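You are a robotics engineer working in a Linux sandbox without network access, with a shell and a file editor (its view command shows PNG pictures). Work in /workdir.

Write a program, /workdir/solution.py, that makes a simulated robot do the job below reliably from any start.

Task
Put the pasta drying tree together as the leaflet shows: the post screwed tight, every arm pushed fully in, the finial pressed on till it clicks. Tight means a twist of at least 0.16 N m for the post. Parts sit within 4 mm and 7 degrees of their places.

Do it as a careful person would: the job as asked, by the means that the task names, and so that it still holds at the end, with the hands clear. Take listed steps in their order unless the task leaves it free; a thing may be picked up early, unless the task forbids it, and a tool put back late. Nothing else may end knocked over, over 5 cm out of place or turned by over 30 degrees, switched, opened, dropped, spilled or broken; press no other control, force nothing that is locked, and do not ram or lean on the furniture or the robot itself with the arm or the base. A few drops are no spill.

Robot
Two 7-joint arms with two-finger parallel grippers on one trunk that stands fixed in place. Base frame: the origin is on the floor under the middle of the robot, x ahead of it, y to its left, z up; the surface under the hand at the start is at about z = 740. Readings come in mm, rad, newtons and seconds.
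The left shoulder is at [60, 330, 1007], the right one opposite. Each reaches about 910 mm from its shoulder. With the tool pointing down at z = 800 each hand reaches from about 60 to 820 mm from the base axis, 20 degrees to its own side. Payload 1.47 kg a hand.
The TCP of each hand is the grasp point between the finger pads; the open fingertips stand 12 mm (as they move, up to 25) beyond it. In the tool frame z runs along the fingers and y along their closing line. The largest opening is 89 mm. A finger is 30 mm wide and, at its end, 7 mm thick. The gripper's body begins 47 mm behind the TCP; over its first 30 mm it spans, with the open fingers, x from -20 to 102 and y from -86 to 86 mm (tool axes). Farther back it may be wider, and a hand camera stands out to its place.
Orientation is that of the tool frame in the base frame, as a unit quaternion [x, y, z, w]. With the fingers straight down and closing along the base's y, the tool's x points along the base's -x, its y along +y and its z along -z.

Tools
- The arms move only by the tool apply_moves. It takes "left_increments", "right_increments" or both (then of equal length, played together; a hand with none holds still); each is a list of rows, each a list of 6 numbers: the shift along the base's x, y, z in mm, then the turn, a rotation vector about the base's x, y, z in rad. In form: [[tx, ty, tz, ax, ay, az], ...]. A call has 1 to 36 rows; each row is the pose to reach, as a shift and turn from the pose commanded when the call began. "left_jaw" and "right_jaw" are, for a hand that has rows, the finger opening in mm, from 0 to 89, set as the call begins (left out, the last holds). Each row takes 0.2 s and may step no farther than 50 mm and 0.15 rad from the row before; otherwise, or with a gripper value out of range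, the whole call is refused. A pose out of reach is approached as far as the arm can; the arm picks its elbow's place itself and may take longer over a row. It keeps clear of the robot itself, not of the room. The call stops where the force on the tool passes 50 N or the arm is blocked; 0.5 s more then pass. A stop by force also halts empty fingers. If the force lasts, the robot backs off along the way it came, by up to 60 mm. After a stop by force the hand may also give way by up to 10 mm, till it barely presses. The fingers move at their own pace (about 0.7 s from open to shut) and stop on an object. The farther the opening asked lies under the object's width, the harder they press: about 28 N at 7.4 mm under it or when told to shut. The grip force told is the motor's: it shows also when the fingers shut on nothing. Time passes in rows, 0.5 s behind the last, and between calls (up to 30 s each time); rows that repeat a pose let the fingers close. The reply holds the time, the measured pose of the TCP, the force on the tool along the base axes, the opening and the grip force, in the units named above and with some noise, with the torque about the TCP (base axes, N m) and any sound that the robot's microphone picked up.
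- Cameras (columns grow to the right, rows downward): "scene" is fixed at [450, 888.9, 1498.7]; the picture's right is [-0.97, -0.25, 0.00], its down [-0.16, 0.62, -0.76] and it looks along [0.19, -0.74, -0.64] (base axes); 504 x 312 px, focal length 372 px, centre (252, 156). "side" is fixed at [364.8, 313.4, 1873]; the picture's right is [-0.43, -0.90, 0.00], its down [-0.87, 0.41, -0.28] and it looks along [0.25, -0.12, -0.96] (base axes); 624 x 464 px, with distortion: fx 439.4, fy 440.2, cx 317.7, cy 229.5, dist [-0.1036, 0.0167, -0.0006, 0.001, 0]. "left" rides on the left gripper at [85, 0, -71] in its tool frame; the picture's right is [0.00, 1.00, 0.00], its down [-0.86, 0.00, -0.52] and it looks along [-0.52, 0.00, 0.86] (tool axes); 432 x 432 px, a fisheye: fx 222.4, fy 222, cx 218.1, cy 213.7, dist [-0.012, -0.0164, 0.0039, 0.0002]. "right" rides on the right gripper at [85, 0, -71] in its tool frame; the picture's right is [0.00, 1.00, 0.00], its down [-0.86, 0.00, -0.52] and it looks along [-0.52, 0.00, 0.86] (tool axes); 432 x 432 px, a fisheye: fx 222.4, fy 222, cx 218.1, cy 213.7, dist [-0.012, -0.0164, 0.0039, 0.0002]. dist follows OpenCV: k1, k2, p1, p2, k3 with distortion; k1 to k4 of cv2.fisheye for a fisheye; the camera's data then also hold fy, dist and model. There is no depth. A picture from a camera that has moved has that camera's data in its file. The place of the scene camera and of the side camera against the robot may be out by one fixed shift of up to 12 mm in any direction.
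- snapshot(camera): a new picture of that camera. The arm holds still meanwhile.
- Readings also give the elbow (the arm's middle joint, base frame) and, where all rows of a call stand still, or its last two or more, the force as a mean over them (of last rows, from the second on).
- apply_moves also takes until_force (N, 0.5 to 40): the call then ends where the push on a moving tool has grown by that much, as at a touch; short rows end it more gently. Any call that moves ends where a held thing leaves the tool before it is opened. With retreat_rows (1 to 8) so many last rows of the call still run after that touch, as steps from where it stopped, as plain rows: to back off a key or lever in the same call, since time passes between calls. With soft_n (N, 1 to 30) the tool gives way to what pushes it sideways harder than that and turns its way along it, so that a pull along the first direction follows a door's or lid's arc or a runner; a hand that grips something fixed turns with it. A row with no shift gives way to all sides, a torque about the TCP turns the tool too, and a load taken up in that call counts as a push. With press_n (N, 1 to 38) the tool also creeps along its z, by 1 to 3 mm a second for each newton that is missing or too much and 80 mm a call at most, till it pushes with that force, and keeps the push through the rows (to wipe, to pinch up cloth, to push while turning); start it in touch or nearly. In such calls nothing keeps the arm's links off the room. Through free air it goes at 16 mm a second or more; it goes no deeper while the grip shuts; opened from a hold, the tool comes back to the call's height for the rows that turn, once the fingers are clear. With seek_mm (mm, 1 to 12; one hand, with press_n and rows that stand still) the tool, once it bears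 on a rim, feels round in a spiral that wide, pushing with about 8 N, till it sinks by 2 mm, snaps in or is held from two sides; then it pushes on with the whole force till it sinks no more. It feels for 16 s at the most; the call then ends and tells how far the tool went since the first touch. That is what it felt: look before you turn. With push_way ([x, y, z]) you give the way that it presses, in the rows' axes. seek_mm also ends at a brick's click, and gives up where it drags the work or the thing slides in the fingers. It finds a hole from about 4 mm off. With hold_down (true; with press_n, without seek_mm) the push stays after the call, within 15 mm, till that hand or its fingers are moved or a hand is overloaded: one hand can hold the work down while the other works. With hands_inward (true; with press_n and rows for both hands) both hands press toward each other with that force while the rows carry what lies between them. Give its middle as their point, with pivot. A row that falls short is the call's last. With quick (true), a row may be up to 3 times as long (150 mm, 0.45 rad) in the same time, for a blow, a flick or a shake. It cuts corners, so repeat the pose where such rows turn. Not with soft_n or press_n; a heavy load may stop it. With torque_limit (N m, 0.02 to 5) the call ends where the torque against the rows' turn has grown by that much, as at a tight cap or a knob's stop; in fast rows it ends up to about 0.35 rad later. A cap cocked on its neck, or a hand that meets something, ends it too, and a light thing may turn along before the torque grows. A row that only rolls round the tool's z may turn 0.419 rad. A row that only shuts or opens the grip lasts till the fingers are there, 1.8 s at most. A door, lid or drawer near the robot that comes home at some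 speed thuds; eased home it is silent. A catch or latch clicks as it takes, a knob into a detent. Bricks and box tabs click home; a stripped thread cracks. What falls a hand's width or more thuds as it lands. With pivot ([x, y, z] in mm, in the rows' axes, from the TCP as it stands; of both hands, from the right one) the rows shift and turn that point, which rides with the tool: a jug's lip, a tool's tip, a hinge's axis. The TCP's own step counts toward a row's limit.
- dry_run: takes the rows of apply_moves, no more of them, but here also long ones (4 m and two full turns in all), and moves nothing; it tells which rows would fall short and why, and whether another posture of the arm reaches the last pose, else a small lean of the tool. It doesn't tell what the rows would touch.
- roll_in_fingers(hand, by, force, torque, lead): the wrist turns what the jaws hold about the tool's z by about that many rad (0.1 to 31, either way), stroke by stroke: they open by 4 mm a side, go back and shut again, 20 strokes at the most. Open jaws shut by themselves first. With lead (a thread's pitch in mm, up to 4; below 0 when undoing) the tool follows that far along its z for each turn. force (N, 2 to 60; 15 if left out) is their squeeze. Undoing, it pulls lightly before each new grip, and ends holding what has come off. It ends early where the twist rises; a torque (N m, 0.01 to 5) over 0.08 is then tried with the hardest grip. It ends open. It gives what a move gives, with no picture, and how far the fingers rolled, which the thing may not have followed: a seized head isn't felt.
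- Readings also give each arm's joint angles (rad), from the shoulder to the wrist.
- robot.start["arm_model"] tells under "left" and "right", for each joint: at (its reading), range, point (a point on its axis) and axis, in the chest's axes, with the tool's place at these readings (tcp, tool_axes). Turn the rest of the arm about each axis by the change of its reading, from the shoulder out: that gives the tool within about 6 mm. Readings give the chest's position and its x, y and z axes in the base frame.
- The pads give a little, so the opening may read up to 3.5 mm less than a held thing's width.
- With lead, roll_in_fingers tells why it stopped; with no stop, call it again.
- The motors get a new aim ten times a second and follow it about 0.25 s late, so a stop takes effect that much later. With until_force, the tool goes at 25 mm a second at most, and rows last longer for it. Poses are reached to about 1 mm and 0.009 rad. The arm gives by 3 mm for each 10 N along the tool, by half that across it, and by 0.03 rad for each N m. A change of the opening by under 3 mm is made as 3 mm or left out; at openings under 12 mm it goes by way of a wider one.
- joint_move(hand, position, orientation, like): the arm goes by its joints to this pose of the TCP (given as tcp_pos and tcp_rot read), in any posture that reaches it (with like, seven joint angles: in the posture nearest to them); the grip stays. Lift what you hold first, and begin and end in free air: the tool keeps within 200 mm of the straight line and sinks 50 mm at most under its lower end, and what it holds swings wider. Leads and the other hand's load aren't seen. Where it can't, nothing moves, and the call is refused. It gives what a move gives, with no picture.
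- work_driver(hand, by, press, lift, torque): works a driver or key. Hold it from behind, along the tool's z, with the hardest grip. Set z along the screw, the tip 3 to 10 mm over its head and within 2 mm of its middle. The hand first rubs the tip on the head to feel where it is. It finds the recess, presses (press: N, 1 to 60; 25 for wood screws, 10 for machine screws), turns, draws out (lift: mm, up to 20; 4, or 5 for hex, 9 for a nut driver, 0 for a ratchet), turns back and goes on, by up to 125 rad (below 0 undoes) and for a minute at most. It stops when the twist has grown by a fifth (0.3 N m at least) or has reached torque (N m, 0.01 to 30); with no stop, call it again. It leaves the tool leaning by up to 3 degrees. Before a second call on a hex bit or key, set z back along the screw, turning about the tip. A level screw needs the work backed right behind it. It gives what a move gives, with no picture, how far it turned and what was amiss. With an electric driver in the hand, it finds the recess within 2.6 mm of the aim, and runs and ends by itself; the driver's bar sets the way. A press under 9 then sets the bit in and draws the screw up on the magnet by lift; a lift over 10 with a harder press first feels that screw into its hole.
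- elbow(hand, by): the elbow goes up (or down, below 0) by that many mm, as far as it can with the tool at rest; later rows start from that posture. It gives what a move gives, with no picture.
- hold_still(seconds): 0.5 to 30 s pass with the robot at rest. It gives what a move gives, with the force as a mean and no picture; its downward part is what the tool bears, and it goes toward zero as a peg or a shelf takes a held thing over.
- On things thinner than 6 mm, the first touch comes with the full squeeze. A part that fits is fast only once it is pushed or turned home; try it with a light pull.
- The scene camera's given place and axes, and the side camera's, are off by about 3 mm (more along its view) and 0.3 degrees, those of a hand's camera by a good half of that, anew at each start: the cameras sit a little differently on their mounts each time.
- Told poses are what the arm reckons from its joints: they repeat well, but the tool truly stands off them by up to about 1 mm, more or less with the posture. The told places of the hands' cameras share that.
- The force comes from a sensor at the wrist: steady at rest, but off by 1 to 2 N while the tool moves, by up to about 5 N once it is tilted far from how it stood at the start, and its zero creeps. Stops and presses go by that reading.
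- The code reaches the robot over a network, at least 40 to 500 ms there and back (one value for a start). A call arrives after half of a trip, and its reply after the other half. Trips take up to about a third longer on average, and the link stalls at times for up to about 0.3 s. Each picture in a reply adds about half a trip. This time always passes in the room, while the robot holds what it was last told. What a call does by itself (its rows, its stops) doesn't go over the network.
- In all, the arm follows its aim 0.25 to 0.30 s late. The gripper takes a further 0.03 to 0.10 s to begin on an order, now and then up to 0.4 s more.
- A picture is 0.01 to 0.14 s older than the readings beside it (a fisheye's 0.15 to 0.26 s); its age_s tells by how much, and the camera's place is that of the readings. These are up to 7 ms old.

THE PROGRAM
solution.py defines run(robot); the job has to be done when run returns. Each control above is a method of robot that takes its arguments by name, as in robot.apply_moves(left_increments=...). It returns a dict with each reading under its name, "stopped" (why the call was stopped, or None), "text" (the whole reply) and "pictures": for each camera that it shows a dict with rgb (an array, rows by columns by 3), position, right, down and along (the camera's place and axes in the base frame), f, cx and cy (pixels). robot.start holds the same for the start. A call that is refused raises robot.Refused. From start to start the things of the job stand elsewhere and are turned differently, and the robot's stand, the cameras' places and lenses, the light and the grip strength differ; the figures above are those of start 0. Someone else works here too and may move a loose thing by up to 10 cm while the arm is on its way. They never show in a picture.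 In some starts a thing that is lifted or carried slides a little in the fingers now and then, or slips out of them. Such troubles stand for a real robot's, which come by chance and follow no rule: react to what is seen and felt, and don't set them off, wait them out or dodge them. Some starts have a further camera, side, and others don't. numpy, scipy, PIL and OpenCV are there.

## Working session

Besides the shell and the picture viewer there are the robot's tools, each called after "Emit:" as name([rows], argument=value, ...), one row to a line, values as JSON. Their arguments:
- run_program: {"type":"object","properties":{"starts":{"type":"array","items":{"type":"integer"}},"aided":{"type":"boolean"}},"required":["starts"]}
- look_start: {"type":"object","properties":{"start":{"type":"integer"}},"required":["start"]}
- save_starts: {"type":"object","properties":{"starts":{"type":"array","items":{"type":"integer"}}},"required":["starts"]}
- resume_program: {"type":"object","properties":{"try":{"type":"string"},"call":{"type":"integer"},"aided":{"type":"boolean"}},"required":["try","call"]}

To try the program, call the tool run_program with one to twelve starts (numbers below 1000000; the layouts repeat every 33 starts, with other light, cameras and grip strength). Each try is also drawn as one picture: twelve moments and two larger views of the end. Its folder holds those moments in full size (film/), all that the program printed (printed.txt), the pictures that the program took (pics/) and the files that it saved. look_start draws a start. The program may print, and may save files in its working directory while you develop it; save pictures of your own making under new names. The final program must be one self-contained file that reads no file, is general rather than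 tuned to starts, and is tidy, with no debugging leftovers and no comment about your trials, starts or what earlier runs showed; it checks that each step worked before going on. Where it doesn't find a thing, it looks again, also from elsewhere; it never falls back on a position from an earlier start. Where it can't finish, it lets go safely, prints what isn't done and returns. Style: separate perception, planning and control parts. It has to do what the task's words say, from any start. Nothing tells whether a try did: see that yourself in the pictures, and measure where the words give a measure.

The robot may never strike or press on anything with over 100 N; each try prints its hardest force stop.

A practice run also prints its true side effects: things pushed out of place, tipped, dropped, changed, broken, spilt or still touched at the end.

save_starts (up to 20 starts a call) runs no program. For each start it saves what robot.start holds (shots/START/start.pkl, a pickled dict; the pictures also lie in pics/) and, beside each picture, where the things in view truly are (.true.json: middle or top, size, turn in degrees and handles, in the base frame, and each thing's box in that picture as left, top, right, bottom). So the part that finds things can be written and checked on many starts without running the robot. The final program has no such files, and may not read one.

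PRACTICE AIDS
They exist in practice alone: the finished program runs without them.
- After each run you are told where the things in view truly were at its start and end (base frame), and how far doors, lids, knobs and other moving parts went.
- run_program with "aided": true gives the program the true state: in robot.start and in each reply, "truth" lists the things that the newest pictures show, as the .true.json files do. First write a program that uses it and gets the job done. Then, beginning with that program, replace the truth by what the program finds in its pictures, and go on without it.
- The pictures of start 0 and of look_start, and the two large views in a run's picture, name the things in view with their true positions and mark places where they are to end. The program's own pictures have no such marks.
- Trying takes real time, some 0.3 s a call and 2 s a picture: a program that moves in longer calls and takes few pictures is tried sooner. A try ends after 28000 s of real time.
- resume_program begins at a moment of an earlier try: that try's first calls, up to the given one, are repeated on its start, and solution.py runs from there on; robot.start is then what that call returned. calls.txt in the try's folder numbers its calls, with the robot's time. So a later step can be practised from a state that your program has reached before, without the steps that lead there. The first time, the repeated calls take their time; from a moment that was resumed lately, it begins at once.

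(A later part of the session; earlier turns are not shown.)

```bash
cd /workdir; cat src/c_planning.py
```

```text
# =============================================================================
# Planning
# =============================================================================

ALL_ROUND = np.radians(np.arange(0, 360, 15.0))
STAGE, HOVER, GOAL = 0, 2, 5        # places on a way down
SKEWS = (-0.3, 0.3, -0.55, 0.55)    # of the jaws against a lying part that is out of reach otherwise
ARM_GRIP = 106.0                    # how far from its tip an arm is held for fitting


class Arm:
    """One arm's kinematics, for many postures at once."""

    def __init__(self, start, side):
        model = start["arm_model"][side]
        chest, origin = np.array(start["chest axes"], float).T, np.array(start["chest position"], float)
        self.zero = np.array(model["at"], float)
        self.low, self.high = np.array(model["range"], float).T + [[0.15], [-0.15]]
        self.low[3] = 0.62                                  # short of a straight elbow
        self.points = np.array(model["point"]) @ chest.T + origin
        self.axes = unit(np.array(model["axis"]) @ chest.T)
        self.tcp = chest @ model["tcp"] + origin
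        self.tool = Rotation.from_matrix(chest @ np.array(model["tool_axes"]).T).as_matrix()
        self.shoulder = self.points[1]
        self.roll_sign = np.sign(self.axes[6] @ self.tool[:, 2])

    def forward(self, joints):
        """Tool rotations and positions, and the joints' points and axes."""
        change = joints - self.zero
        rotation, shift = np.tile(np.eye(3), (len(joints), 1, 1)), np.zeros((len(joints), 3))
        points, axes = [], []
        for point, axis, angle in zip(self.points, self.axes, change.T[:, :, None, None]):
            points.append(rotation @ point + shift)
            axes.append(rotation @ axis)
            skew = np.cross(np.eye(3), axis)
            rotation = rotation @ (np.eye(3) + np.sin(angle) * skew + (1 - np.cos(angle)) * (skew @ skew))
            shift = points[-1] - rotation @ point
        return rotation @ self.tool, rotation @ self.tcp + shift, np.stack(points, 1), np.stack(axes, 1)

    def solve(self, joints, rotations, positions, steps):
        """Follow tool poses with the least joint motion, as the robot does; also tells which got there."""
        for _ in range(steps):
            rotation, position, points, axes = self.forward(joints)
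            error = np.hstack([(positions - position) / 300, turn_vector(rotations @ rotation.swapaxes(1, 2))])
            reached = length(error) < 0.005
            if reached.all():
                break
            slopes = np.concatenate([np.cross(axes, position[:, None] - points) / 300, axes], 2)
            change = (slopes @ np.linalg.solve(slopes.swapaxes(1, 2) @ slopes + 2e-3 * np.eye(6),
                                               error[..., None]))[..., 0]
            joints = joints + change / np.maximum(1, np.abs(change).max(1, keepdims=True) / 0.45)
        return joints, reached

    def strain(self, joints):
        """How awkward postures are; infinite beyond the joints' ranges."""
        room = np.minimum(joints - self.low, self.high - joints)
        cost = 1.5 * (ramp(room, 0.4, 0) ** 2).sum(1) + np.abs(joints) @ (0.05, 0, 0.25, 0, 0.15, 0, 0)
        return np.where(room.min(1) > 0, cost, np.inf)

    def postures(self, rotations, positions):
        """For each tool pose, a few elbow-up postures that take it, and whether they do."""
        bearing = heading_of(positions - 200 * rotations[..., 2] - self.shoulder) * self.axes[0, 2]
        seeds = np.array([(-0.6 * swing, 0.3, swing, 1.5, 0, 1.2, 0) for swing in (0, -0.7, 0.7)])
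        joints = (seeds + np.multiply.outer(bearing, np.eye(7)[0])[:, None]).reshape(-1, 7)
        rotations, positions = np.repeat(rotations, 3, 0), np.repeat(positions, 3, 0)
        local = self.forward(joints)[0].swapaxes(1, 2) @ rotations
        joints[:, 6] += self.roll_sign * np.arctan2(local[:, 1, 0] - local[:, 0, 1], local[:, 0, 0] + local[:, 1, 1])
        joints, reached = self.solve(joints, rotations, positions, 16)
        joints[:, ::2] = wrap(joints[:, ::2])
        return joints.reshape(-1, 3, 7), reached.reshape(-1, 3)

    def balls(self, joints, tool_balls):
        """Balls in the base frame that cover the links, the hand and what it holds."""
        rotation, position, points, axes = self.forward(joints)
        shoulder, upper, elbow, wrist, flange = (points[:, index] for index in (1, 2, 3, 4, 6))
        forearm = axes[:, 4] * np.sign(((wrist - elbow) * axes[:, 4]).sum(1, keepdims=True))
        centres = [shoulder + part * (upper - shoulder) for part in (0, 0.3, 0.55, 0.8)] + [elbow]
        centres += [wrist - back * forearm for back in (280, 210, 140, 70, 0)]
        centres += [flange - back * rotation[..., 2] for back in (97, 48)]
        radii = np.tile([105.0, 90, 62, 70, 115, 70, 55, 60, 85, 85, 60, 45], (len(joints), 1))
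        return np.concatenate([np.dstack([np.stack(centres, 1), radii]),
                               place_balls(tool_balls, rotation, position)], 1)


class Space:
    """What an arm must keep clear of. It may come close to the parts in near, and touch those in without."""

    def __init__(self, world, other_arm, near=(), without=()):
        self.other_arm = other_arm
        self.close = [Solid((TABLE - 500) * UP, np.eye(3), (3000, 3000, 500), 1)] + world.rests()
        self.wary = world.furniture()
        for part in world.parts("loose", "fitted"):
            if part in without:
                continue
            if part in near or (part.shape is DOWEL and part.state == "loose"):
                self.close += part.solids(1 if part in near else 2.5)
            else:
                self.wary += part.solids(5)

    def gaps(self, balls):
        """The least gap of each set of balls to anything, and to the things to be wary of."""
        flat = balls.reshape(-1, 4)
        to_arm = (cdist(flat[:, :3], self.other_arm[:, :3]) - self.other_arm[:, 3]).min(1) - flat[:, 3] - 12
        wary = np.minimum(self.least_gap(self.wary, flat), to_arm).reshape(balls.shape[:-1]).min(-1)
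        return np.minimum(wary, self.least_gap(self.close, flat).reshape(balls.shape[:-1]).min(-1)), wary

    @staticmethod
    def least_gap(solids, balls, far=60.0):
        least = np.full(len(balls), far)
        for solid in solids:
            near = length(balls[:, :3] - solid.centre) - balls[:, 3] < length(solid.half) + solid.room + far
            least[near] = np.minimum(least[near], solid.gap(balls[near]))
        return least


@dataclass(frozen=True, eq=False)
class Path:
    """Tool positions to go through at one rotation, and the postures at the first and the last of them."""
    cost: float
    index: int
    rotation: np.ndarray
    positions: np.ndarray
    first: np.ndarray
    last: np.ndarray


def choose_path(hand, space, tool_balls, rotations, tracks, costs):
    """The best of many tracks, each with its rotation and cost, that is in reach and clear; or None."""
    arm = hand.arm
    wrists = tracks - 247 * rotations[:, None, :, 2]
    index = np.flatnonzero((length(wrists - arm.shoulder).max(1) < 715) & np.isfinite(costs))
    if len(index):
        gaps, berths = space.gaps(place_balls(tool_balls, rotations[index, None], tracks[index]))
        clear = gaps.min(1) > 0
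        index, costs = index[clear], (costs[index] + ramp(berths.min(1), 30, 0))[clear]
    if not len(index):
        return None
    first, reached = arm.postures(rotations[index], tracks[index, 0])
    index, costs = (np.repeat(values, 3)[reached.ravel()] for values in (index, costs))
    first = joints = first[reached]
    strain = np.zeros(len(first))
    for step in range(tracks.shape[1]):
        if len(index):
            joints, reached = arm.solve(joints, rotations[index], tracks[index, step], 10)
            gaps, berths = space.gaps(arm.balls(joints, tool_balls[:0]))
            strain = np.maximum(strain, arm.strain(joints) + ramp(berths, 40, 0))
            keep = reached & (gaps > 0) & np.isfinite(strain)
            index, costs, first, joints, strain = (a[keep] for a in (index, costs, first, joints, strain))
    if not len(index):
        return None
    costs = costs + strain + 0.06 * np.abs(first - hand.joints).sum(1)
    best = costs.argmin()
    return Path(costs[best], index[best], rotations[index[best]], tracks[index[best]], first[best], joints[best])


def plan_travel(world, hand, start, goal, space, tool_balls, rng):
    """Postures that lead from one posture to another in straight, clear joint moves, or None.

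    The hand stays before the robot, and over all loose things or the lower of its ends; a load keeps over the table.
    """
    arm, ends = hand.arm, np.array([start, goal])
    end_balls = arm.balls(ends, tool_balls)
    end_gaps = space.gaps(end_balls)[0]
    floor = min(world.loose_top(), (end_balls[..., 2] - end_balls[..., 3]).min()) - 20
    rear = min(240, arm.forward(ends)[1][:, 0].min()) - 40

    def clear(a, b):
        joints = np.linspace(a, b, int(np.abs(b - a) @ (40, 40, 30, 30, 20, 20, 8)) + 3)
        balls = arm.balls(joints, tool_balls)
        needed = np.minimum(25, (end_gaps - 3 + 50 * cdist(joints, ends)).min(1))
        return ((balls[..., 2] - balls[..., 3]).min() > floor and arm.forward(joints)[1][:, 0].min() > rear
                and (space.gaps(balls)[0] > needed).all())

    if clear(start, goal):
        return split_travel(arm, [start, goal])
    blends = start + np.multiply.outer(np.linspace(0, 1, 5), goal - start)
    rotations, positions = arm.forward(blends)[:2]
    inward = unit((arm.shoulder - positions) * (1, 1, 0))
    nodes = [ends, [hand.lookout], blends[rng.integers(5, size=30)] + rng.normal(0, 0.35, (30, 7))]
    for up, back in ((70, 0), (60, 70), (160, 0), (160, 60), (160, 170), (280, 0), (280, 150)):
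        joints, reached = arm.solve(blends, rotations, positions + up * UP + back * inward, 12)
        nodes.append(joints[reached])
    nodes = np.vstack(nodes)
    usable = (space.gaps(arm.balls(nodes, tool_balls))[0] > 20) & np.isfinite(arm.strain(nodes))
    nodes = np.vstack([ends, nodes[2:][usable[2:]]])
    costs = cdist(nodes, nodes, "chebyshev") + 0.3 * cdist(nodes, nodes) + 0.5
    if hand.part:
        costs[:, 2:] += 3 * ramp(world.inside_table(arm.forward(nodes[2:])[1]), 50, -10)
    queue, reached = [(0.0, 0.0, [0])], set()
    while queue:
        _, cost, route = heapq.heappop(queue)
        if route[-1] in reached or (len(route) > 1 and not clear(*nodes[route[-2:]])):
            continue
        if route[-1] == 1:
            return split_travel(arm, nodes[route])
        reached.add(route[-1])
        for node in set(range(len(nodes))) - reached:
            so_far = cost + costs[route[-1], node]
            heapq.heappush(queue, (so_far + costs[node, 1] * (node != 1), so_far, route + [node]))
    return None


def split_travel(arm, postures):
    """The same joint path in pieces that each keep near a straight line, as a joint move must."""
    pieces = []
    for a, b in zip(postures[:-1], postures[1:]):
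        track = arm.forward(np.linspace(a, b, 15))[1]
        stray = length(track - np.linspace(track[0], track[-1], 15)).max()
        if stray > 130 or track[:, 2].min() < track[[0, -1], 2].min() - 30:
            pieces += split_travel(arm, [a, (a + b) / 2, b])
        else:
            pieces.append(b)
    return pieces


@dataclass(frozen=True)
class Hold:
    """A way to take a part between the pads."""
    along: float        # where on its axis
    width: float        # how thick it is there
    opening: float      # of the jaws on the way in
    tilt: float         # of the hand, in degrees
    drop: float         # how far the pads' lowest corner is under that place
    sense: int = 0      # of a lying part: whether the camera is toward its top (1) or its foot (-1)
    skew: float = 0.0   # of the jaws against a lying part, which turns as they shut
    cost: float = 0.0

    def pad_point(self):
        """The point of the tool that goes onto the part's axis."""
        sine, cosine = abs(np.sin(np.radians(self.tilt))), np.cos(np.radians(self.tilt))
        inward = min(FINGER_WIDTH / 2, self.drop / (2 * sine + 1e-9))
        return np.array([np.sign(self.tilt) * (inward - FINGER_WIDTH / 2), 0,
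                         fingertip(self.width) - (self.drop - inward * sine) / cosine])

    def in_hand(self):
        """The part's pose in the tool frame, once it is held."""
        rotation = pointing(0.0, np.radians(self.tilt))
        axis = rotation.T @ (self.sense * X if self.sense else UP)
        return Pose(self.pad_point() - self.along * axis, axis)

    def centred(self, pose):
        """A part's pose in the tool frame after the jaws have shut on it."""
        axis = unit(pose.axis * (1, 0, 1))
        return Pose(pose.point(self.along) * (1, 0, 1) - self.along * axis, axis)

    def tool_poses(self, pose):
        """The rotations and positions of the tool that give this hold, and what each costs."""
        if self.sense:
            rolls = np.radians([0, -8, 8, -16, 16, -24, 24])
            plain = pointing(heading_of(self.sense * pose.axis), np.radians(self.tilt))
            rotations = turn(self.skew * UP) @ turn(np.outer(rolls, pose.axis)) @ plain
            costs = 3 * np.abs(rolls)
        else:
            rotations = pointing(ALL_ROUND, np.radians(self.tilt))
            costs = np.zeros(len(rotations))
        return rotations, pose.point(self.along) - rotations @ self.pad_point(), costs + self.cost


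def holds_for(part, purpose):
    """Ways to take a part as it stands or lies, cheapest first: to "fit" it or only to "shift" it."""
    shape, holds = part.shape, []
    if shape is BASE:
        holds = [Hold(36, 8, 30, tilt, 7.5, cost=abs(tilt) / 30) for tilt in (0, 12, 24, -15)]
    elif shape is DOWEL and purpose == "fit":
        holds = [Hold(along, 12, 28, tilt, drop, sense, cost=abs(tilt - 45) / 20 + (11 - drop) / 4)
                 for tilt in (45, 35, 55) for drop in (11, 8, 4.5)
                 for along, sense in ((DOWEL.length - ARM_GRIP, 1), (ARM_GRIP, -1))]
    elif shape is DOWEL:
        holds = [Hold(80 + off, 12, 28, tilt, drop, sense, cost=abs(tilt) / 15 + abs(off) / 30 + (9 - drop) / 5)
                 for tilt in (0, 10, -10, 25, 45, 60) for off in (0, -25, 25, -68, 68) for drop in (9, 4)
                 for sense in (1, -1)]
        holds += [Hold(80 + off, 12, 64, tilt, 4, sense, skew, cost=4 + tilt / 60 + abs(off) / 30 + 2 * abs(skew))
                  for tilt in (40, 60) for off in (0, -45, 45) for sense in (1, -1) for skew in SKEWS + (-0.9, 0.9)]
    elif part.pose.upright:
        along, width = {POST: (102, 42), HEAD: (144, 42), FINIAL: (24, 32)}[shape]
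        drop = 14 if shape is HEAD else 11
        holds = [Hold(along, width, width + 24, tilt, drop, cost=abs(tilt - 5) / 45)
                 for tilt in (0, 15, -15, 30, 45, -35, 58)]
    else:
        along, width = {POST: (55, 36), HEAD: (95, 42), FINIAL: (24, 32)}[shape]
< truncated lines 281-304 >
...axis, closing) @ frame(in_hand.axis, Y).T
    return rotation, pose.foot - rotation @ in_hand.foot


def pushed_arm():
    """The pose, in the tool frame, of an arm whose outer end the shut fingers push with their edge."""
    outward = pointing(0.0, np.pi / 4).T @ -X
    return Pose(np.array([FINGER_WIDTH / 2, 0, fingertip(0)]) - DOWEL.length * outward, outward)


PUSHING = pushed_arm()


def tip_first(shape, in_hand):
    """An arm is the same at both ends; call the end that stands out before the fingers its foot."""
    return in_hand.reversed(shape.length) if shape is DOWEL and in_hand.axis[0] > 0 else in_hand


def way_down(positions, backs, stage, hover):
    """Tracks down to tool positions along these directions, from a stage by way of a hover height."""
    stage = max(stage, hover)
    rises = np.array([stage, (stage + hover) / 2, hover, 0.6 * hover, 0.25 * hover, 0])
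    return positions[:, None] + rises[:, None] * (backs / backs[..., 2:])[..., None, :]


def holder_height(world):
    """The height of the TCP of a hand that holds the head by its top and can turn over the fitted arms."""
    tops = [arm.pose.foot[2] + DOWEL.radius + 2 + fingertip(2 * HEAD.radius) for arm in world.fitted_arms()]
    return max([HEAD_TOP + 4] + tops)


def plan_site(world, shoulders):
    """Where the base should stand so that both hands reach over it, and the parts in its way there."""
    start = world.base.pose.foot[:2]
    sites = np.vstack([start, grid((380, 680), (-220, 221), 10.0).reshape(-1, 2)])
    reach = cdist(sites, shoulders[:, :2]).max(1)
    overhang = np.maximum(BASE.radius + 5 - world.inside_table(sites), 0)
    shift = length(sites - start)
    costs = ((np.maximum(reach - 585, 0) / 22) ** 2 + overhang / 6 + 2 * ramp(sites[:, 0], 470, 400)
             + 1.2 * (shift > 0) + shift / 400 + 100 * (reach > 636) + 100 * (overhang > 45))
    track = start + np.linspace(0, 1, 16)[:, None, None] * (sites - start)
    discs = np.concatenate([track, np.broadcast_to((TABLE + 15, BASE.radius), track.shape)], -1)

    def gaps(solids):
        return np.min([solid.gap(discs) for solid in solids], 0)

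    def hits(solids):
        gap = gaps(solids)
        return gap.min(0) < np.minimum(10, gap[0] - 1)

    arms = [solid for arm in world.arms if arm.state == "loose" for solid in arm.solids(0)]
    costs += 100 * hits(world.furniture() + world.rests() + arms)
    if arms:
        costs += 2 * ramp(gaps(arms)[-1], 70, 0)
    blocked = {part: hits(part.solids(0)) for part in world.parts("loose") if part.shape in (POST, HEAD, FINIAL)}
    if world.finial in blocked:
        blocked[world.finial] |= length(sites - world.finial.middle[:2]) < 150
    best = np.argmin(costs + 2.5 * sum(blocked.values()))
    return at_height(sites[best], TABLE), [part for part in blocked if blocked[part][best]], costs[best] < 100


def free_slots(world):
    """Poses of an arm on the rests that are not taken."""
    taken = [arm.middle for arm in world.parts("loose") if arm.shape is DOWEL]
    return [pose for slot in world.slots if all(length(slot.point(DOWEL.length / 2) - middle) > 20 for middle in taken)
            for pose in (slot, slot.reversed(DOWEL.length))]


def free_places(world, part, way, shoulder, keep_clear, count=70):
    """Poses of a part that rests this way, clear of everything and of some discs (x, y, radius), best first."""
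    shape, (height, lying) = part.shape, way
    spots = grid((300, 800), (-440, 441), 20.0).reshape(-1, 2)
    swings = np.array([0, -0.7, 0.7, -1.3, 1.3, -1.8, 1.8] if lying else [0.0])
    spots, swings = np.repeat(spots, len(swings), 0), np.tile(swings, len(spots))
    axes = level(heading_of(shoulder[:2] - spots) + swings) if lying else np.tile(UP, (len(spots), 1))
    feet = np.column_stack([spots, np.full(len(spots), height)]) - shape.length / 2 * axes
    points = feet[:, None] + np.linspace(0.1, 0.9, 5)[:, None] * shape.length * axes[:, None]
    balls = np.dstack([points, np.full(points.shape[:2], shape.radius)])
    solids = world.furniture() + world.rests() + [
        solid for other in world.parts("loose", "fitted") if other is not part for solid in other.solids(0)]
    gaps = [solid.gap(balls) for solid in solids] + [world.inside_table(points) - shape.radius - 10]
    gaps += [length(points[..., :2] - disc[:2]) - disc[2] - shape.radius + 20 for disc in keep_clear]
    gaps = np.min(gaps, (0, 2))
    costs = (length(spots - part.middle[:2]) / 500 + 1.5 * ramp(gaps, 70, 20) + 0.3 * np.abs(swings)
             + 3 * ramp(length(spots - shoulder[:2]), 560, 760))
    marks, chosen = np.column_stack([spots, 100 * swings]), []
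    for index in np.argsort(costs):
        if gaps[index] > 20 and len(chosen) < count and all(length(marks[index] - marks[chosen]) > 45):
            chosen.append(index)
    return [Pose(feet[index], axes[index]) for index in chosen]


@dataclass(frozen=True, eq=False)
class Grasp:
    cost: float
    hand: object
    part: Part
    hold: Hold
    path: Path


@dataclass(frozen=True, eq=False)
class Station:
    """How the hands share the fitting of arms: one holds the head, the other comes from this heading."""
    cost: float
    holder: object
    holder_path: Path
    heading: float

    def holder_balls(self):
        holder = self.holder
        return holder.balls() if holder.busy else holder.arm.balls(self.holder_path.last[None], hand_balls(62))[0]


class Planner:
    """Chooses hands, holds and ways. A hand that need not stay where it is counts as parked."""

    def __init__(self, world):
        self.world = world
        self.tries = Counter()
        self.rng = np.random.default_rng(0)

    def space(self, hand, near=(), without=()):
        other = hand.other
        return Space(self.world, other.balls(None if other.stays else other.lookout), near, without)

    def travel(self, hand, joints):
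        """Postures that lead to this one, by way of the lookout if need be; or None."""
        space, balls = Space(self.world, hand.other.balls()), hand.tool_balls()
        for stops in ([joints], [joints], [hand.lookout, joints], [joints], [hand.lookout, joints]):
            legs = [plan_travel(self.world, hand, start, goal, space, balls, self.rng)
                    for start, goal in zip([hand.joints] + stops, stops)]
            if all(legs):
                return sum(legs, [])
        return None

    def way_to_view(self, hand, spot):
        """To where the hand's camera is at this spot and looks down."""
        rotations = pointing(ALL_ROUND, CAMERA_TILT)
        path = choose_path(hand, self.space(hand), hand.tool_balls(), rotations,
                           (spot - rotations @ CAMERA_IN_TOOL)[:, None], np.zeros(len(rotations)))
        return path if path and self.leads_out(hand, path, hand.opening, hand.part, hand.in_hand) else None

    def way_to_survey(self, hand, arms, headings_used):
        """To where the camera looks down on the tree from a new side, with few of these arms behind the fingers."""
        headings, backs = np.tile(ALL_ROUND, 2), np.repeat([30, 100], len(ALL_ROUND))
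        rotations = pointing(headings, CAMERA_TILT)
        spots = self.world.on_axis(HEAD_TOP + 200) - backs[:, None] * level(headings)
        costs = backs / 35 + 8 * np.mean([level(headings) @ arm.pose.axis < -0.75 for arm in arms], 0)
        for used in headings_used:
            costs += 4 * ramp(np.abs(wrap(headings - used)), 0.9, 0.3)
        return choose_path(hand, self.space(hand), hand.tool_balls(), rotations,
                           (spots - rotations @ CAMERA_IN_TOOL)[:, None], costs)

    def way_to_take(self, hand, part, hold, drag=None, only=None):
        rotations, positions, costs = hold.tool_poses(part.pose)
        if only is not None:
            costs = np.where(np.arange(len(costs)) == only, costs, np.inf)
        stage = 80 if part.shape is HEAD else self.world.loose_top() - part.pose.point(hold.along)[2] + hold.drop
        tracks = way_down(positions, way_back(rotations), stage, 58 if part.shape is HEAD else 50)
        if drag is not None:
            tracks = np.hstack([tracks, positions[:, None] + np.outer((0.33, 0.67, 1), drag), tracks[:, :1] + drag])
        space = self.space(hand, [part] + (self.world.tree() if part.astray else []))
        return choose_path(hand, space, hand_balls(hold.opening), rotations, tracks, costs)

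    def way_to_set(self, hand, shape, in_hand, pose, depth=0.0):
        """Down with a held part to this pose, over a pin that long, and away from it with open jaws."""
        rotations, positions = tool_pose(in_hand, pose, level(ALL_ROUND) @ pose.rotation.T)
        usable = rotations[:, 2, 2] < -0.05
        top = pose.point(shape.length)[2] + (0 if pose.upright else shape.radius)
        backs = np.where(usable[:, None], way_back(rotations), UP)
        tracks = np.hstack([way_down(positions, UP, self.world.loose_top() - pose.foot[2], depth + 28),
                            way_down(positions, backs, 0, top - positions[0, 2] + 45)[:, HOVER + 1:1:-1]])
        return choose_path(hand, self.space(hand, self.world.tree()), hand_balls(2 * shape.radius + 18),
                           rotations, tracks, np.where(usable, 2 * np.abs(rotations[:, 2, 1]), np.inf))

    def way_from_above(self, hand, height, headings=ALL_ROUND, tilt=0.0):
        """Straight down over the tree, the camera toward one of these headings, with the other hand out of the way."""
        world = self.world
        top = max([world.loose_top()] + [part.pose.point(part.shape.length)[2] + 10 for part in world.tree()])
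        rotations = pointing(headings, tilt)
        spots = world.on_axis(height) - (fingertip(0) + FINIAL.radius) * (rotations[:, :, 2] + UP)
        space = Space(world, hand.other.balls(hand.other.lookout), world.tree())
        return choose_path(hand, space, hand_balls(62), rotations, way_down(spots, UP, top + 25 - height, 20),
                           np.zeros(len(headings)))

    def way_to_brace(self, hand):
        """Down with shut fingers to just over the base's rim, where that is over the table."""
        tilts = np.radians([45, 55, 65])
        rotations = np.concatenate([pointing(ALL_ROUND + np.pi, tilt) for tilt in tilts])
        spots = np.tile(self.world.on_axis(BASE_TOP + 4) + 80 * level(ALL_ROUND), (len(tilts), 1))
        positions = spots - rotations @ (-FINGER_WIDTH / 2, 0, fingertip(0))
        costs = np.where(self.world.inside_table(spots) > 10, 0.0, np.inf)
        return choose_path(hand, self.space(hand, [self.world.base]), hand_balls(0), rotations,
                           way_down(positions, way_back(rotations), 70, 30), costs)

    def way_to_hole(self, hand, in_hand, hole, station):
        """In with an arm, or behind one, from outside the circle of the others; then up, and aside to look at it."""
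        world = self.world
        outward, across = level(station.heading), level(station.heading + np.pi / 2)
        rotation, position = tool_pose(in_hand, world.arm_pose(hole, station.heading), across)
        run, leave = 60 if in_hand is PUSHING else 205, 35 * way_back(rotation)
        tracks = position + np.array([np.vstack([np.outer((1, 0.75, 0.5, 0.3, 0.15, 0), run * outward), leave,
                                                 leave + 15 * UP + 65 * outward + aside * across])
                                      for aside in (-80, 80)])
        space = Space(world, station.holder_balls(), world.tree(), world.fitted_arms())
        return choose_path(hand, space, hand_balls(30), np.array([rotation] * 2), tracks,
                           1.5 * ramp(world.inside_table(tracks[:, STAGE]), 30, -70))

    def station(self, hand, in_hand, holes):
        """The best way for this hand to fit arms to these holes while the other holds the head, or None."""
        stations, toward = [], heading_of(hand.arm.shoulder - self.world.on_axis(0))
        for heading in toward + np.radians(np.arange(-75, 76, 15)):
            if held := self.way_from_above(hand.other, holder_height(self.world), np.array([heading + np.pi])):
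                station = Station(held.cost, hand.other, held, heading)
                paths = [self.way_to_hole(hand, in_hand, hole, station) for hole in (holes[0], holes[-1])]
                if all(paths):
                    stations.append(replace(station, cost=held.cost + max(path.cost for path in paths)))
        return min(stations, key=lambda station: station.cost, default=None)

    def grasp(self, part, purpose, hands, onward=None, drag=None):
        """The cheapest grasp of a part from which onward(hand, in_hand) finds a way too, or None."""
        best = None
        for hold, hand in itertools.product(holds_for(part, purpose), hands):
            if best and best.cost < hold.cost + 1:
                break
            path = self.way_to_take(hand, part, hold, drag)
            further = path and (onward(hand, tip_first(part.shape, hold.in_hand())) if onward else path)
            if further:
                across = ramp(part.middle[1] * np.sign(hand.arm.shoulder[1]), 50, -250)
                cost = path.cost + (further.cost if onward else 0) + 2 * across + 0.7 * self.tries[hand, part, hold]
                if (not best or cost < best.cost) and self.leads_out(hand, path, hold.opening, part, hold.in_hand()):
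                    best = Grasp(cost, hand, part, hold, path)
        return best

    def leads_out(self, hand, path, opening, part, in_hand):
        """Whether the arm gets from the start of this path to its lookout, with this part in the hand if any."""
        balls = hand_balls(opening)
        if part and part.shape is not BASE:
            balls = np.vstack([balls, part_balls(part.shape, in_hand)])
        space = self.space(hand, without=[part])
        return (space.gaps(hand.arm.balls(path.first[None], balls))[0] > 5
                and plan_travel(self.world, hand, path.first, hand.lookout, space, balls, self.rng))

    def way_to_rest(self, hand, part, in_hand, keep_clear, for_good=False):
        """The way with a held part to a free place, and that place; unless for good, it can be taken again there."""
        world, shape = self.world, part.shape
        for rank, way in enumerate(RESTING[shape][:2]):
            if shape is DOWEL and rank == 0:
                poses = free_slots(world)
            else:
                poses = free_places(world, part, way, hand.arm.shoulder, keep_clear)
            for pose in poses:
                path, trial = self.way_to_set(hand, shape, in_hand, pose), Part(shape, pose)
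                takes = (self.way_to_take(taker, trial, hold)
                         for hold in holds_for(trial, "fit") for taker in (hand, hand.other))
                if path and (for_good or any(takes)) and self.leads_out(hand, path, 2 * shape.radius, part, in_hand):
                    return replace(path, cost=path.cost + 4 * rank), pose
        return None, None
```

```bash
cd /workdir; for d in runs/03[4579]_start*; do [ -f $d/log.txt ] || continue; e=$(grep -m1 edges $d/log.txt | sed 's/.*edges//'); s=$(grep -m1 '\] site' $d/log.txt | sed 's/.*site//'); echo "$(basename $d) $e $s"; done | cut -c1-150; sed -n 1,60p dev/mock.py
```

```text
034_start61  [ 288. 1002.   -0.]  [504.7  32.  740. ] -> [504.7  32.  740. ] [] True
034_start62  [ 390. 1104.    0.]  [628.3  61.3 740. ] -> [530.  20. 740.] [] True
034_start63  [ 390. 1104.    0.]  [610.8 193.6 740. ] -> [490.  70. 740.] [] True
034_start64  [390. 858.   0.]  [637.6 -88.4 740. ] -> [490. -80. 740.] ['head'] True
034_start65  [ 390. 1098.    0.]  [626.7 -30.3 740. ] -> [540.   0. 740.] [] True
034_start66  [ 390. 1098.    0.]  [610.8  13.2 740. ] -> [540.   0. 740.] [] True
034_start67  [ 438. 1152.    0.]  [629.3 -73.3 740. ] -> [540.   0. 740.] [] True
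034_start68  [ 438. 1152.   -0.]  [619.8  40.5 740. ] -> [540.  10. 740.] [] True
034_start69  [ 342. 1056.    0.]  [549.   68.5 740. ] -> [500.  50. 740.] [] True
034_start70  [ 336. 1050.   -0.]  [502.1  54.  740. ] -> [502.1  54.  740. ] [] True
034_start71  [ 342. 1056.    0.]  [620.9  -6.5 740. ] -> [550.   0. 740.] [] True
034_start72  [ 390. 1104.    0.]  [625.9  96.5 740. ] -> [550.  30. 740.] [] True
035_start73  [ 390. 1104.    0.]  [583.9 -18.1 740. ] -> [540.   0. 740.] [] True
035_start74  [ 342. 1050.    0.]  [481.3 157.9 740. ] -> [470.  90. 740.] [] True
035_start75  [ 288. 1002.   -0.]  [477.8  82.2 740. ] -> [477.8  82.2 740. ] [] True
035_start76  [ 390. 1098.    0.]  [581.8  62.8 740. ] -> [490.  70. 740.] [] True
035_start77  [ 486. 1200.    0.]  [704.1  -1.1 740. ] -> [580.   0. 740.] ['head'] True
035_start78  [ 288. 1002.   -0.]  [518.   68.2 740. ] -> [490.  80. 740.] [] True
035_start79  [ 390. 1110.    0.]  [777.8 -65.5 740. ] -> [510. -40. 740.] ['post'] True
035_start80  [ 390. 1098.    0.]  [654.9 -19.9 740. ] -> [540.   0. 740.] [] True
035_start81  [ 432. 1140.   -0.]  [651.  -35.5 740. ] -> [540.   0. 740.] [] True
035_start82  [ 342. 1050.    0.]  [549.7 135.  740. ] -> [470. 100. 740.] [] True
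035_start83  [288. 996.  -0.]  [468.3 -74.8 740. ] -> [468.3 -74.8 740. ] [] True
035_start84  [ 336. 1044.    0.]  [468.8 177.8 740. ] -> [470.  90. 740.] [] True
037_start73  [ 390. 1104.    0.]  [583.7 -18.1 740. ] -> [540.   0. 740.] [] True
037_start79  [ 390. 1110.    0.]  [778.1 -65.  740. ] -> [510. -40. 740.] ['post'] True
037_start85  [ 438. 1158.    0.]  [ 570.  -115.3  740. ] -> [540. -40. 740.] [] True
037_start86  [ 288. 1002.   -0.]  [528.8  26.  740. ] -> [528.8  26.  740. ] [] True
037_start87  [ 438. 1152.    0.]  [696.6  99.8 740. ] -> [540. -20. 740.] ['head'] True
037_start88  [ 342. 1050.    0.]  [532.4  63.7 740. ] -> [510.  40. 740.] [] True
037_start89  [ 390. 1092.   -0.]  [514.2 -39.2 740. ] -> [514.2 -39.2 740. ] [] True
037_start90  [288. 996.  -0.]  [501.2  70.4 740. ] -> [501.2  70.4 740. ] [] True
037_start91  [ 438. 1146.   -0.]  [717.1 -46.1 740. ] -> [540.   0. 740.] ['post'] True
037_start92  [ 390. 1104.    0.]  [609.8  48.6 740. ] -> [540.   0. 740.] [] True
037_start93  [ 390. 1098.    0.]  [610.5   7.6 740. ] -> [540.   0. 740.] [] True
037_start94  [ 288. 1002.   -0.]  [505.2  29.9 740. ] -> [505.2  29.9 740. ] [] True
039_start101  [ 438. 1146.    0.]  [616.8  42.8 740. ] -> [540.  10. 740.] [] True
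from common import *
LAY=pickle.load(open('/workdir/dev/layouts.pkl','rb'))
class Refused(Exception): pass
class O:
    def __init__(s,sh,pose): s.shape,s.pose,s.on,s.by=sh,pose,None,None
class Mock:
    Refused=Refused
    def __init__(m,s,log=False,move=None,drop=None):
        d=start(s); m.d=d; L=LAY[s%33]; m.L=L; m.log=log; m.t=0; m.n=0; m.npic=0; m.warn={}; m.rng=np.random.default_rng(s); m.move=move; m.drop=drop; m.grips=0
        m.obj=[O(NAMES[n],Pose(f,a)) for n,f,a,y in L['obj']]; g=lambda sh:[o for o in m.obj if o.shape is sh][0]
        m.base,m.post,m.head,m.fin=g(BASE),g(POST),g(HEAD),g(FINIAL); m.yaw=np.radians([y for n,f,a,y in L['obj'] if 'head' in n][0]+180); m.screw=0
        m.arm={h:Arm(d,h) for h in SIDES}; m.q={h:np.array(d[h+'_joint angles'],float) for h in SIDES}; m.w={h:88.7 for h in SIDES}; m.has={h:None for h in SIDES}; m.tq={h:0 for h in SIDES}; m.braced=False; m.snap=False; m.snapn=12 if s%3 else 20; m.creep=(); m.fall=m.far=None
        m.cam={}
        for h in SIDES:
            P=d['pictures'][h]; R,p=tool(d,h); m.cam[h]=(np.array([P[k] for k in('right','down','along')])@R,R.T@(np.array(P['position'])-p))
        m.rests=[o.pose for o in m.obj if o.shape is DOWEL]
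        m.start={**d,**m.read(),'pictures':{c:m.render(c) for c in('left','right')}|{c:None for c in('scene','side')}}
    def pose(m,h): R,p=m.arm[h].forward(m.q[h][None])[:2]; return R[0],p[0]
    def read(m,stopped=None,**k):
        r={'stopped':stopped,'clock':m.t,**k}
        for h in SIDES:
            R,p=m.pose(h); r.update({h+'_tcp_pos':p,h+'_tcp_rot':Rotation.from_matrix(R).as_quat(),h+'_joint angles':m.q[h].copy(),h+'_gripper_width':m.w[h],h+'_contact_force':np.zeros(3),h+'_ft_torque':m.tq[h]*UP})
        return r
    def render(m,c):
        P=dict(m.d['pictures'][c])
        if c in SIDES:
            R,p=m.pose(c); A=m.cam[c][0]@R.T; P.update(right=A[0],down=A[1],along=A[2],position=p+R@m.cam[c][1])
        H,W=P['rgb'].shape[:2]; P['rgb']=np.full((H,W,3),(90,115,85),np.uint8); v=View(P); u=(np.stack(np.meshgrid(np.arange(W),np.arange(H)),-1)-v.centre)/v.focal; r=length(u)+1e-9
        ray=(np.dstack([u*(np.sin(r*(1+.012*r*r+.012*r**4))/r)[...,None],np.cos(r*(1+.012*r*r+.012*r**4))]) if v.fisheye else np.dstack([u,np.ones((H,W))]))@v.axes
        t=(TABLE-v.position[2])/np.minimum(ray[...,2],-1e-3); G=v.position+ray*t[...,None]; fr,wall,sl=m.L['edges']
        im=P['rgb'].copy(); im[(G[...,0]<fr)|(abs(G[...,1])>820)]=(60,45,45); im[G[...,0]>wall]=(190,185,170)
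        polys=[]
        def add(cloud,col,bias=0):
            if ((cloud-v.position)@v.axes[2]).max()>0: polys.append((length(cloud.mean(0)-v.position)+bias,v.project(v.outline(cloud)),col))
        if m.L['leaf']:
            e,hd=m.L['leaf']; s=level(hd+np.pi/2)*210; up=LEAFLET_LEAN*level(hd)+265*UP
            add(np.array([e+a*s+b*up for a in np.linspace(-1,1,9) for b in np.linspace(0,1,9)]),(225,222,205),2000)
        for o in m.obj:
            for cl in (FITTED_DOWEL if o.shape is DOWEL and o.on else o.shape).clouds(o.pose): add(cl,(90,50,30) if o.shape is HEAD else (200,155,95),900 if o.shape is BASE else 0)
        hd=m.head.pose; dh=min(length(cl.mean(0)-v.position) for cl in HEAD.clouds(hd)[:1])
        if m.head.on:
            for z,a in zip(HOLE_HEIGHTS,HOLE_ANGLES+m.yaw):
                ar=np.linspace(0,6.28,24); M,N=head_surface(hd,a+np.arcsin(6.5*np.cos(ar)/21),z+6.5*np.sin(ar))
                if (unit(v.position-M)*N).sum(-1).min()>0: polys.append((dh-0.1,v.project(M),(25,15,10)))
        for h in SIDES:
            R,p=m.pose(h); tip,i=fingertip(m.w[h]),m.w[h]/2+.35
            for sg in(1,-1): add(np.array(list(itertools.product((-15,15),(sg*i,sg*(i+7)),(tip-40,tip))))@R.T+p,(22,22,22),-30)
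        for _,pl,col in sorted(polys,key=lambda x:-x[0]): cv2.fillPoly(im,[np.round(pl*16).astype(np.int32)],col,cv2.LINE_8,4)
        P['rgb']=np.clip(cv2.GaussianBlur(im,(0,0),0.8)+m.rng.normal(0,2,im.shape),0,255).astype(np.uint8); return P
    def snapshot(m,camera):
        m.npic+=1; P=m.render(camera); m.lastpic=P; return m.read(pictures={camera:P})
    def w_(m,k,v=None):
        if k not in m.warn: m.warn[k]=(m.n,v); m.log and print('   WARN',k,v)
    def tree(m):
        c=m.base.pose.foot
        if m.post.on: m.post.pose=Pose(at_height(c,BASE_TOP+max(0,5-m.screw/6.283*1.25)),UP)
        if m.head.on: m.head.pose=Pose(at_height(c,SHOULDER),UP)
        if m.fin.on: m.fin.pose=Pose(at_height(c,HEAD_TOP),UP)
        for o in m.obj:
            if o.shape is DOWEL and o.on:
```

```bash
cd /workdir; cmp solution.py dev/solution_038.py && cmp solution.py runs/038_start101/solution.py && echo "identical to the clean build of batch 038"; grep -nE "open\(|exec\(|pickle|truth|imwrite|/workdir|TODO|debug|start [0-9]" solution.py; echo "grep done"
```

```text
identical to the clean build of batch 038
grep done
```

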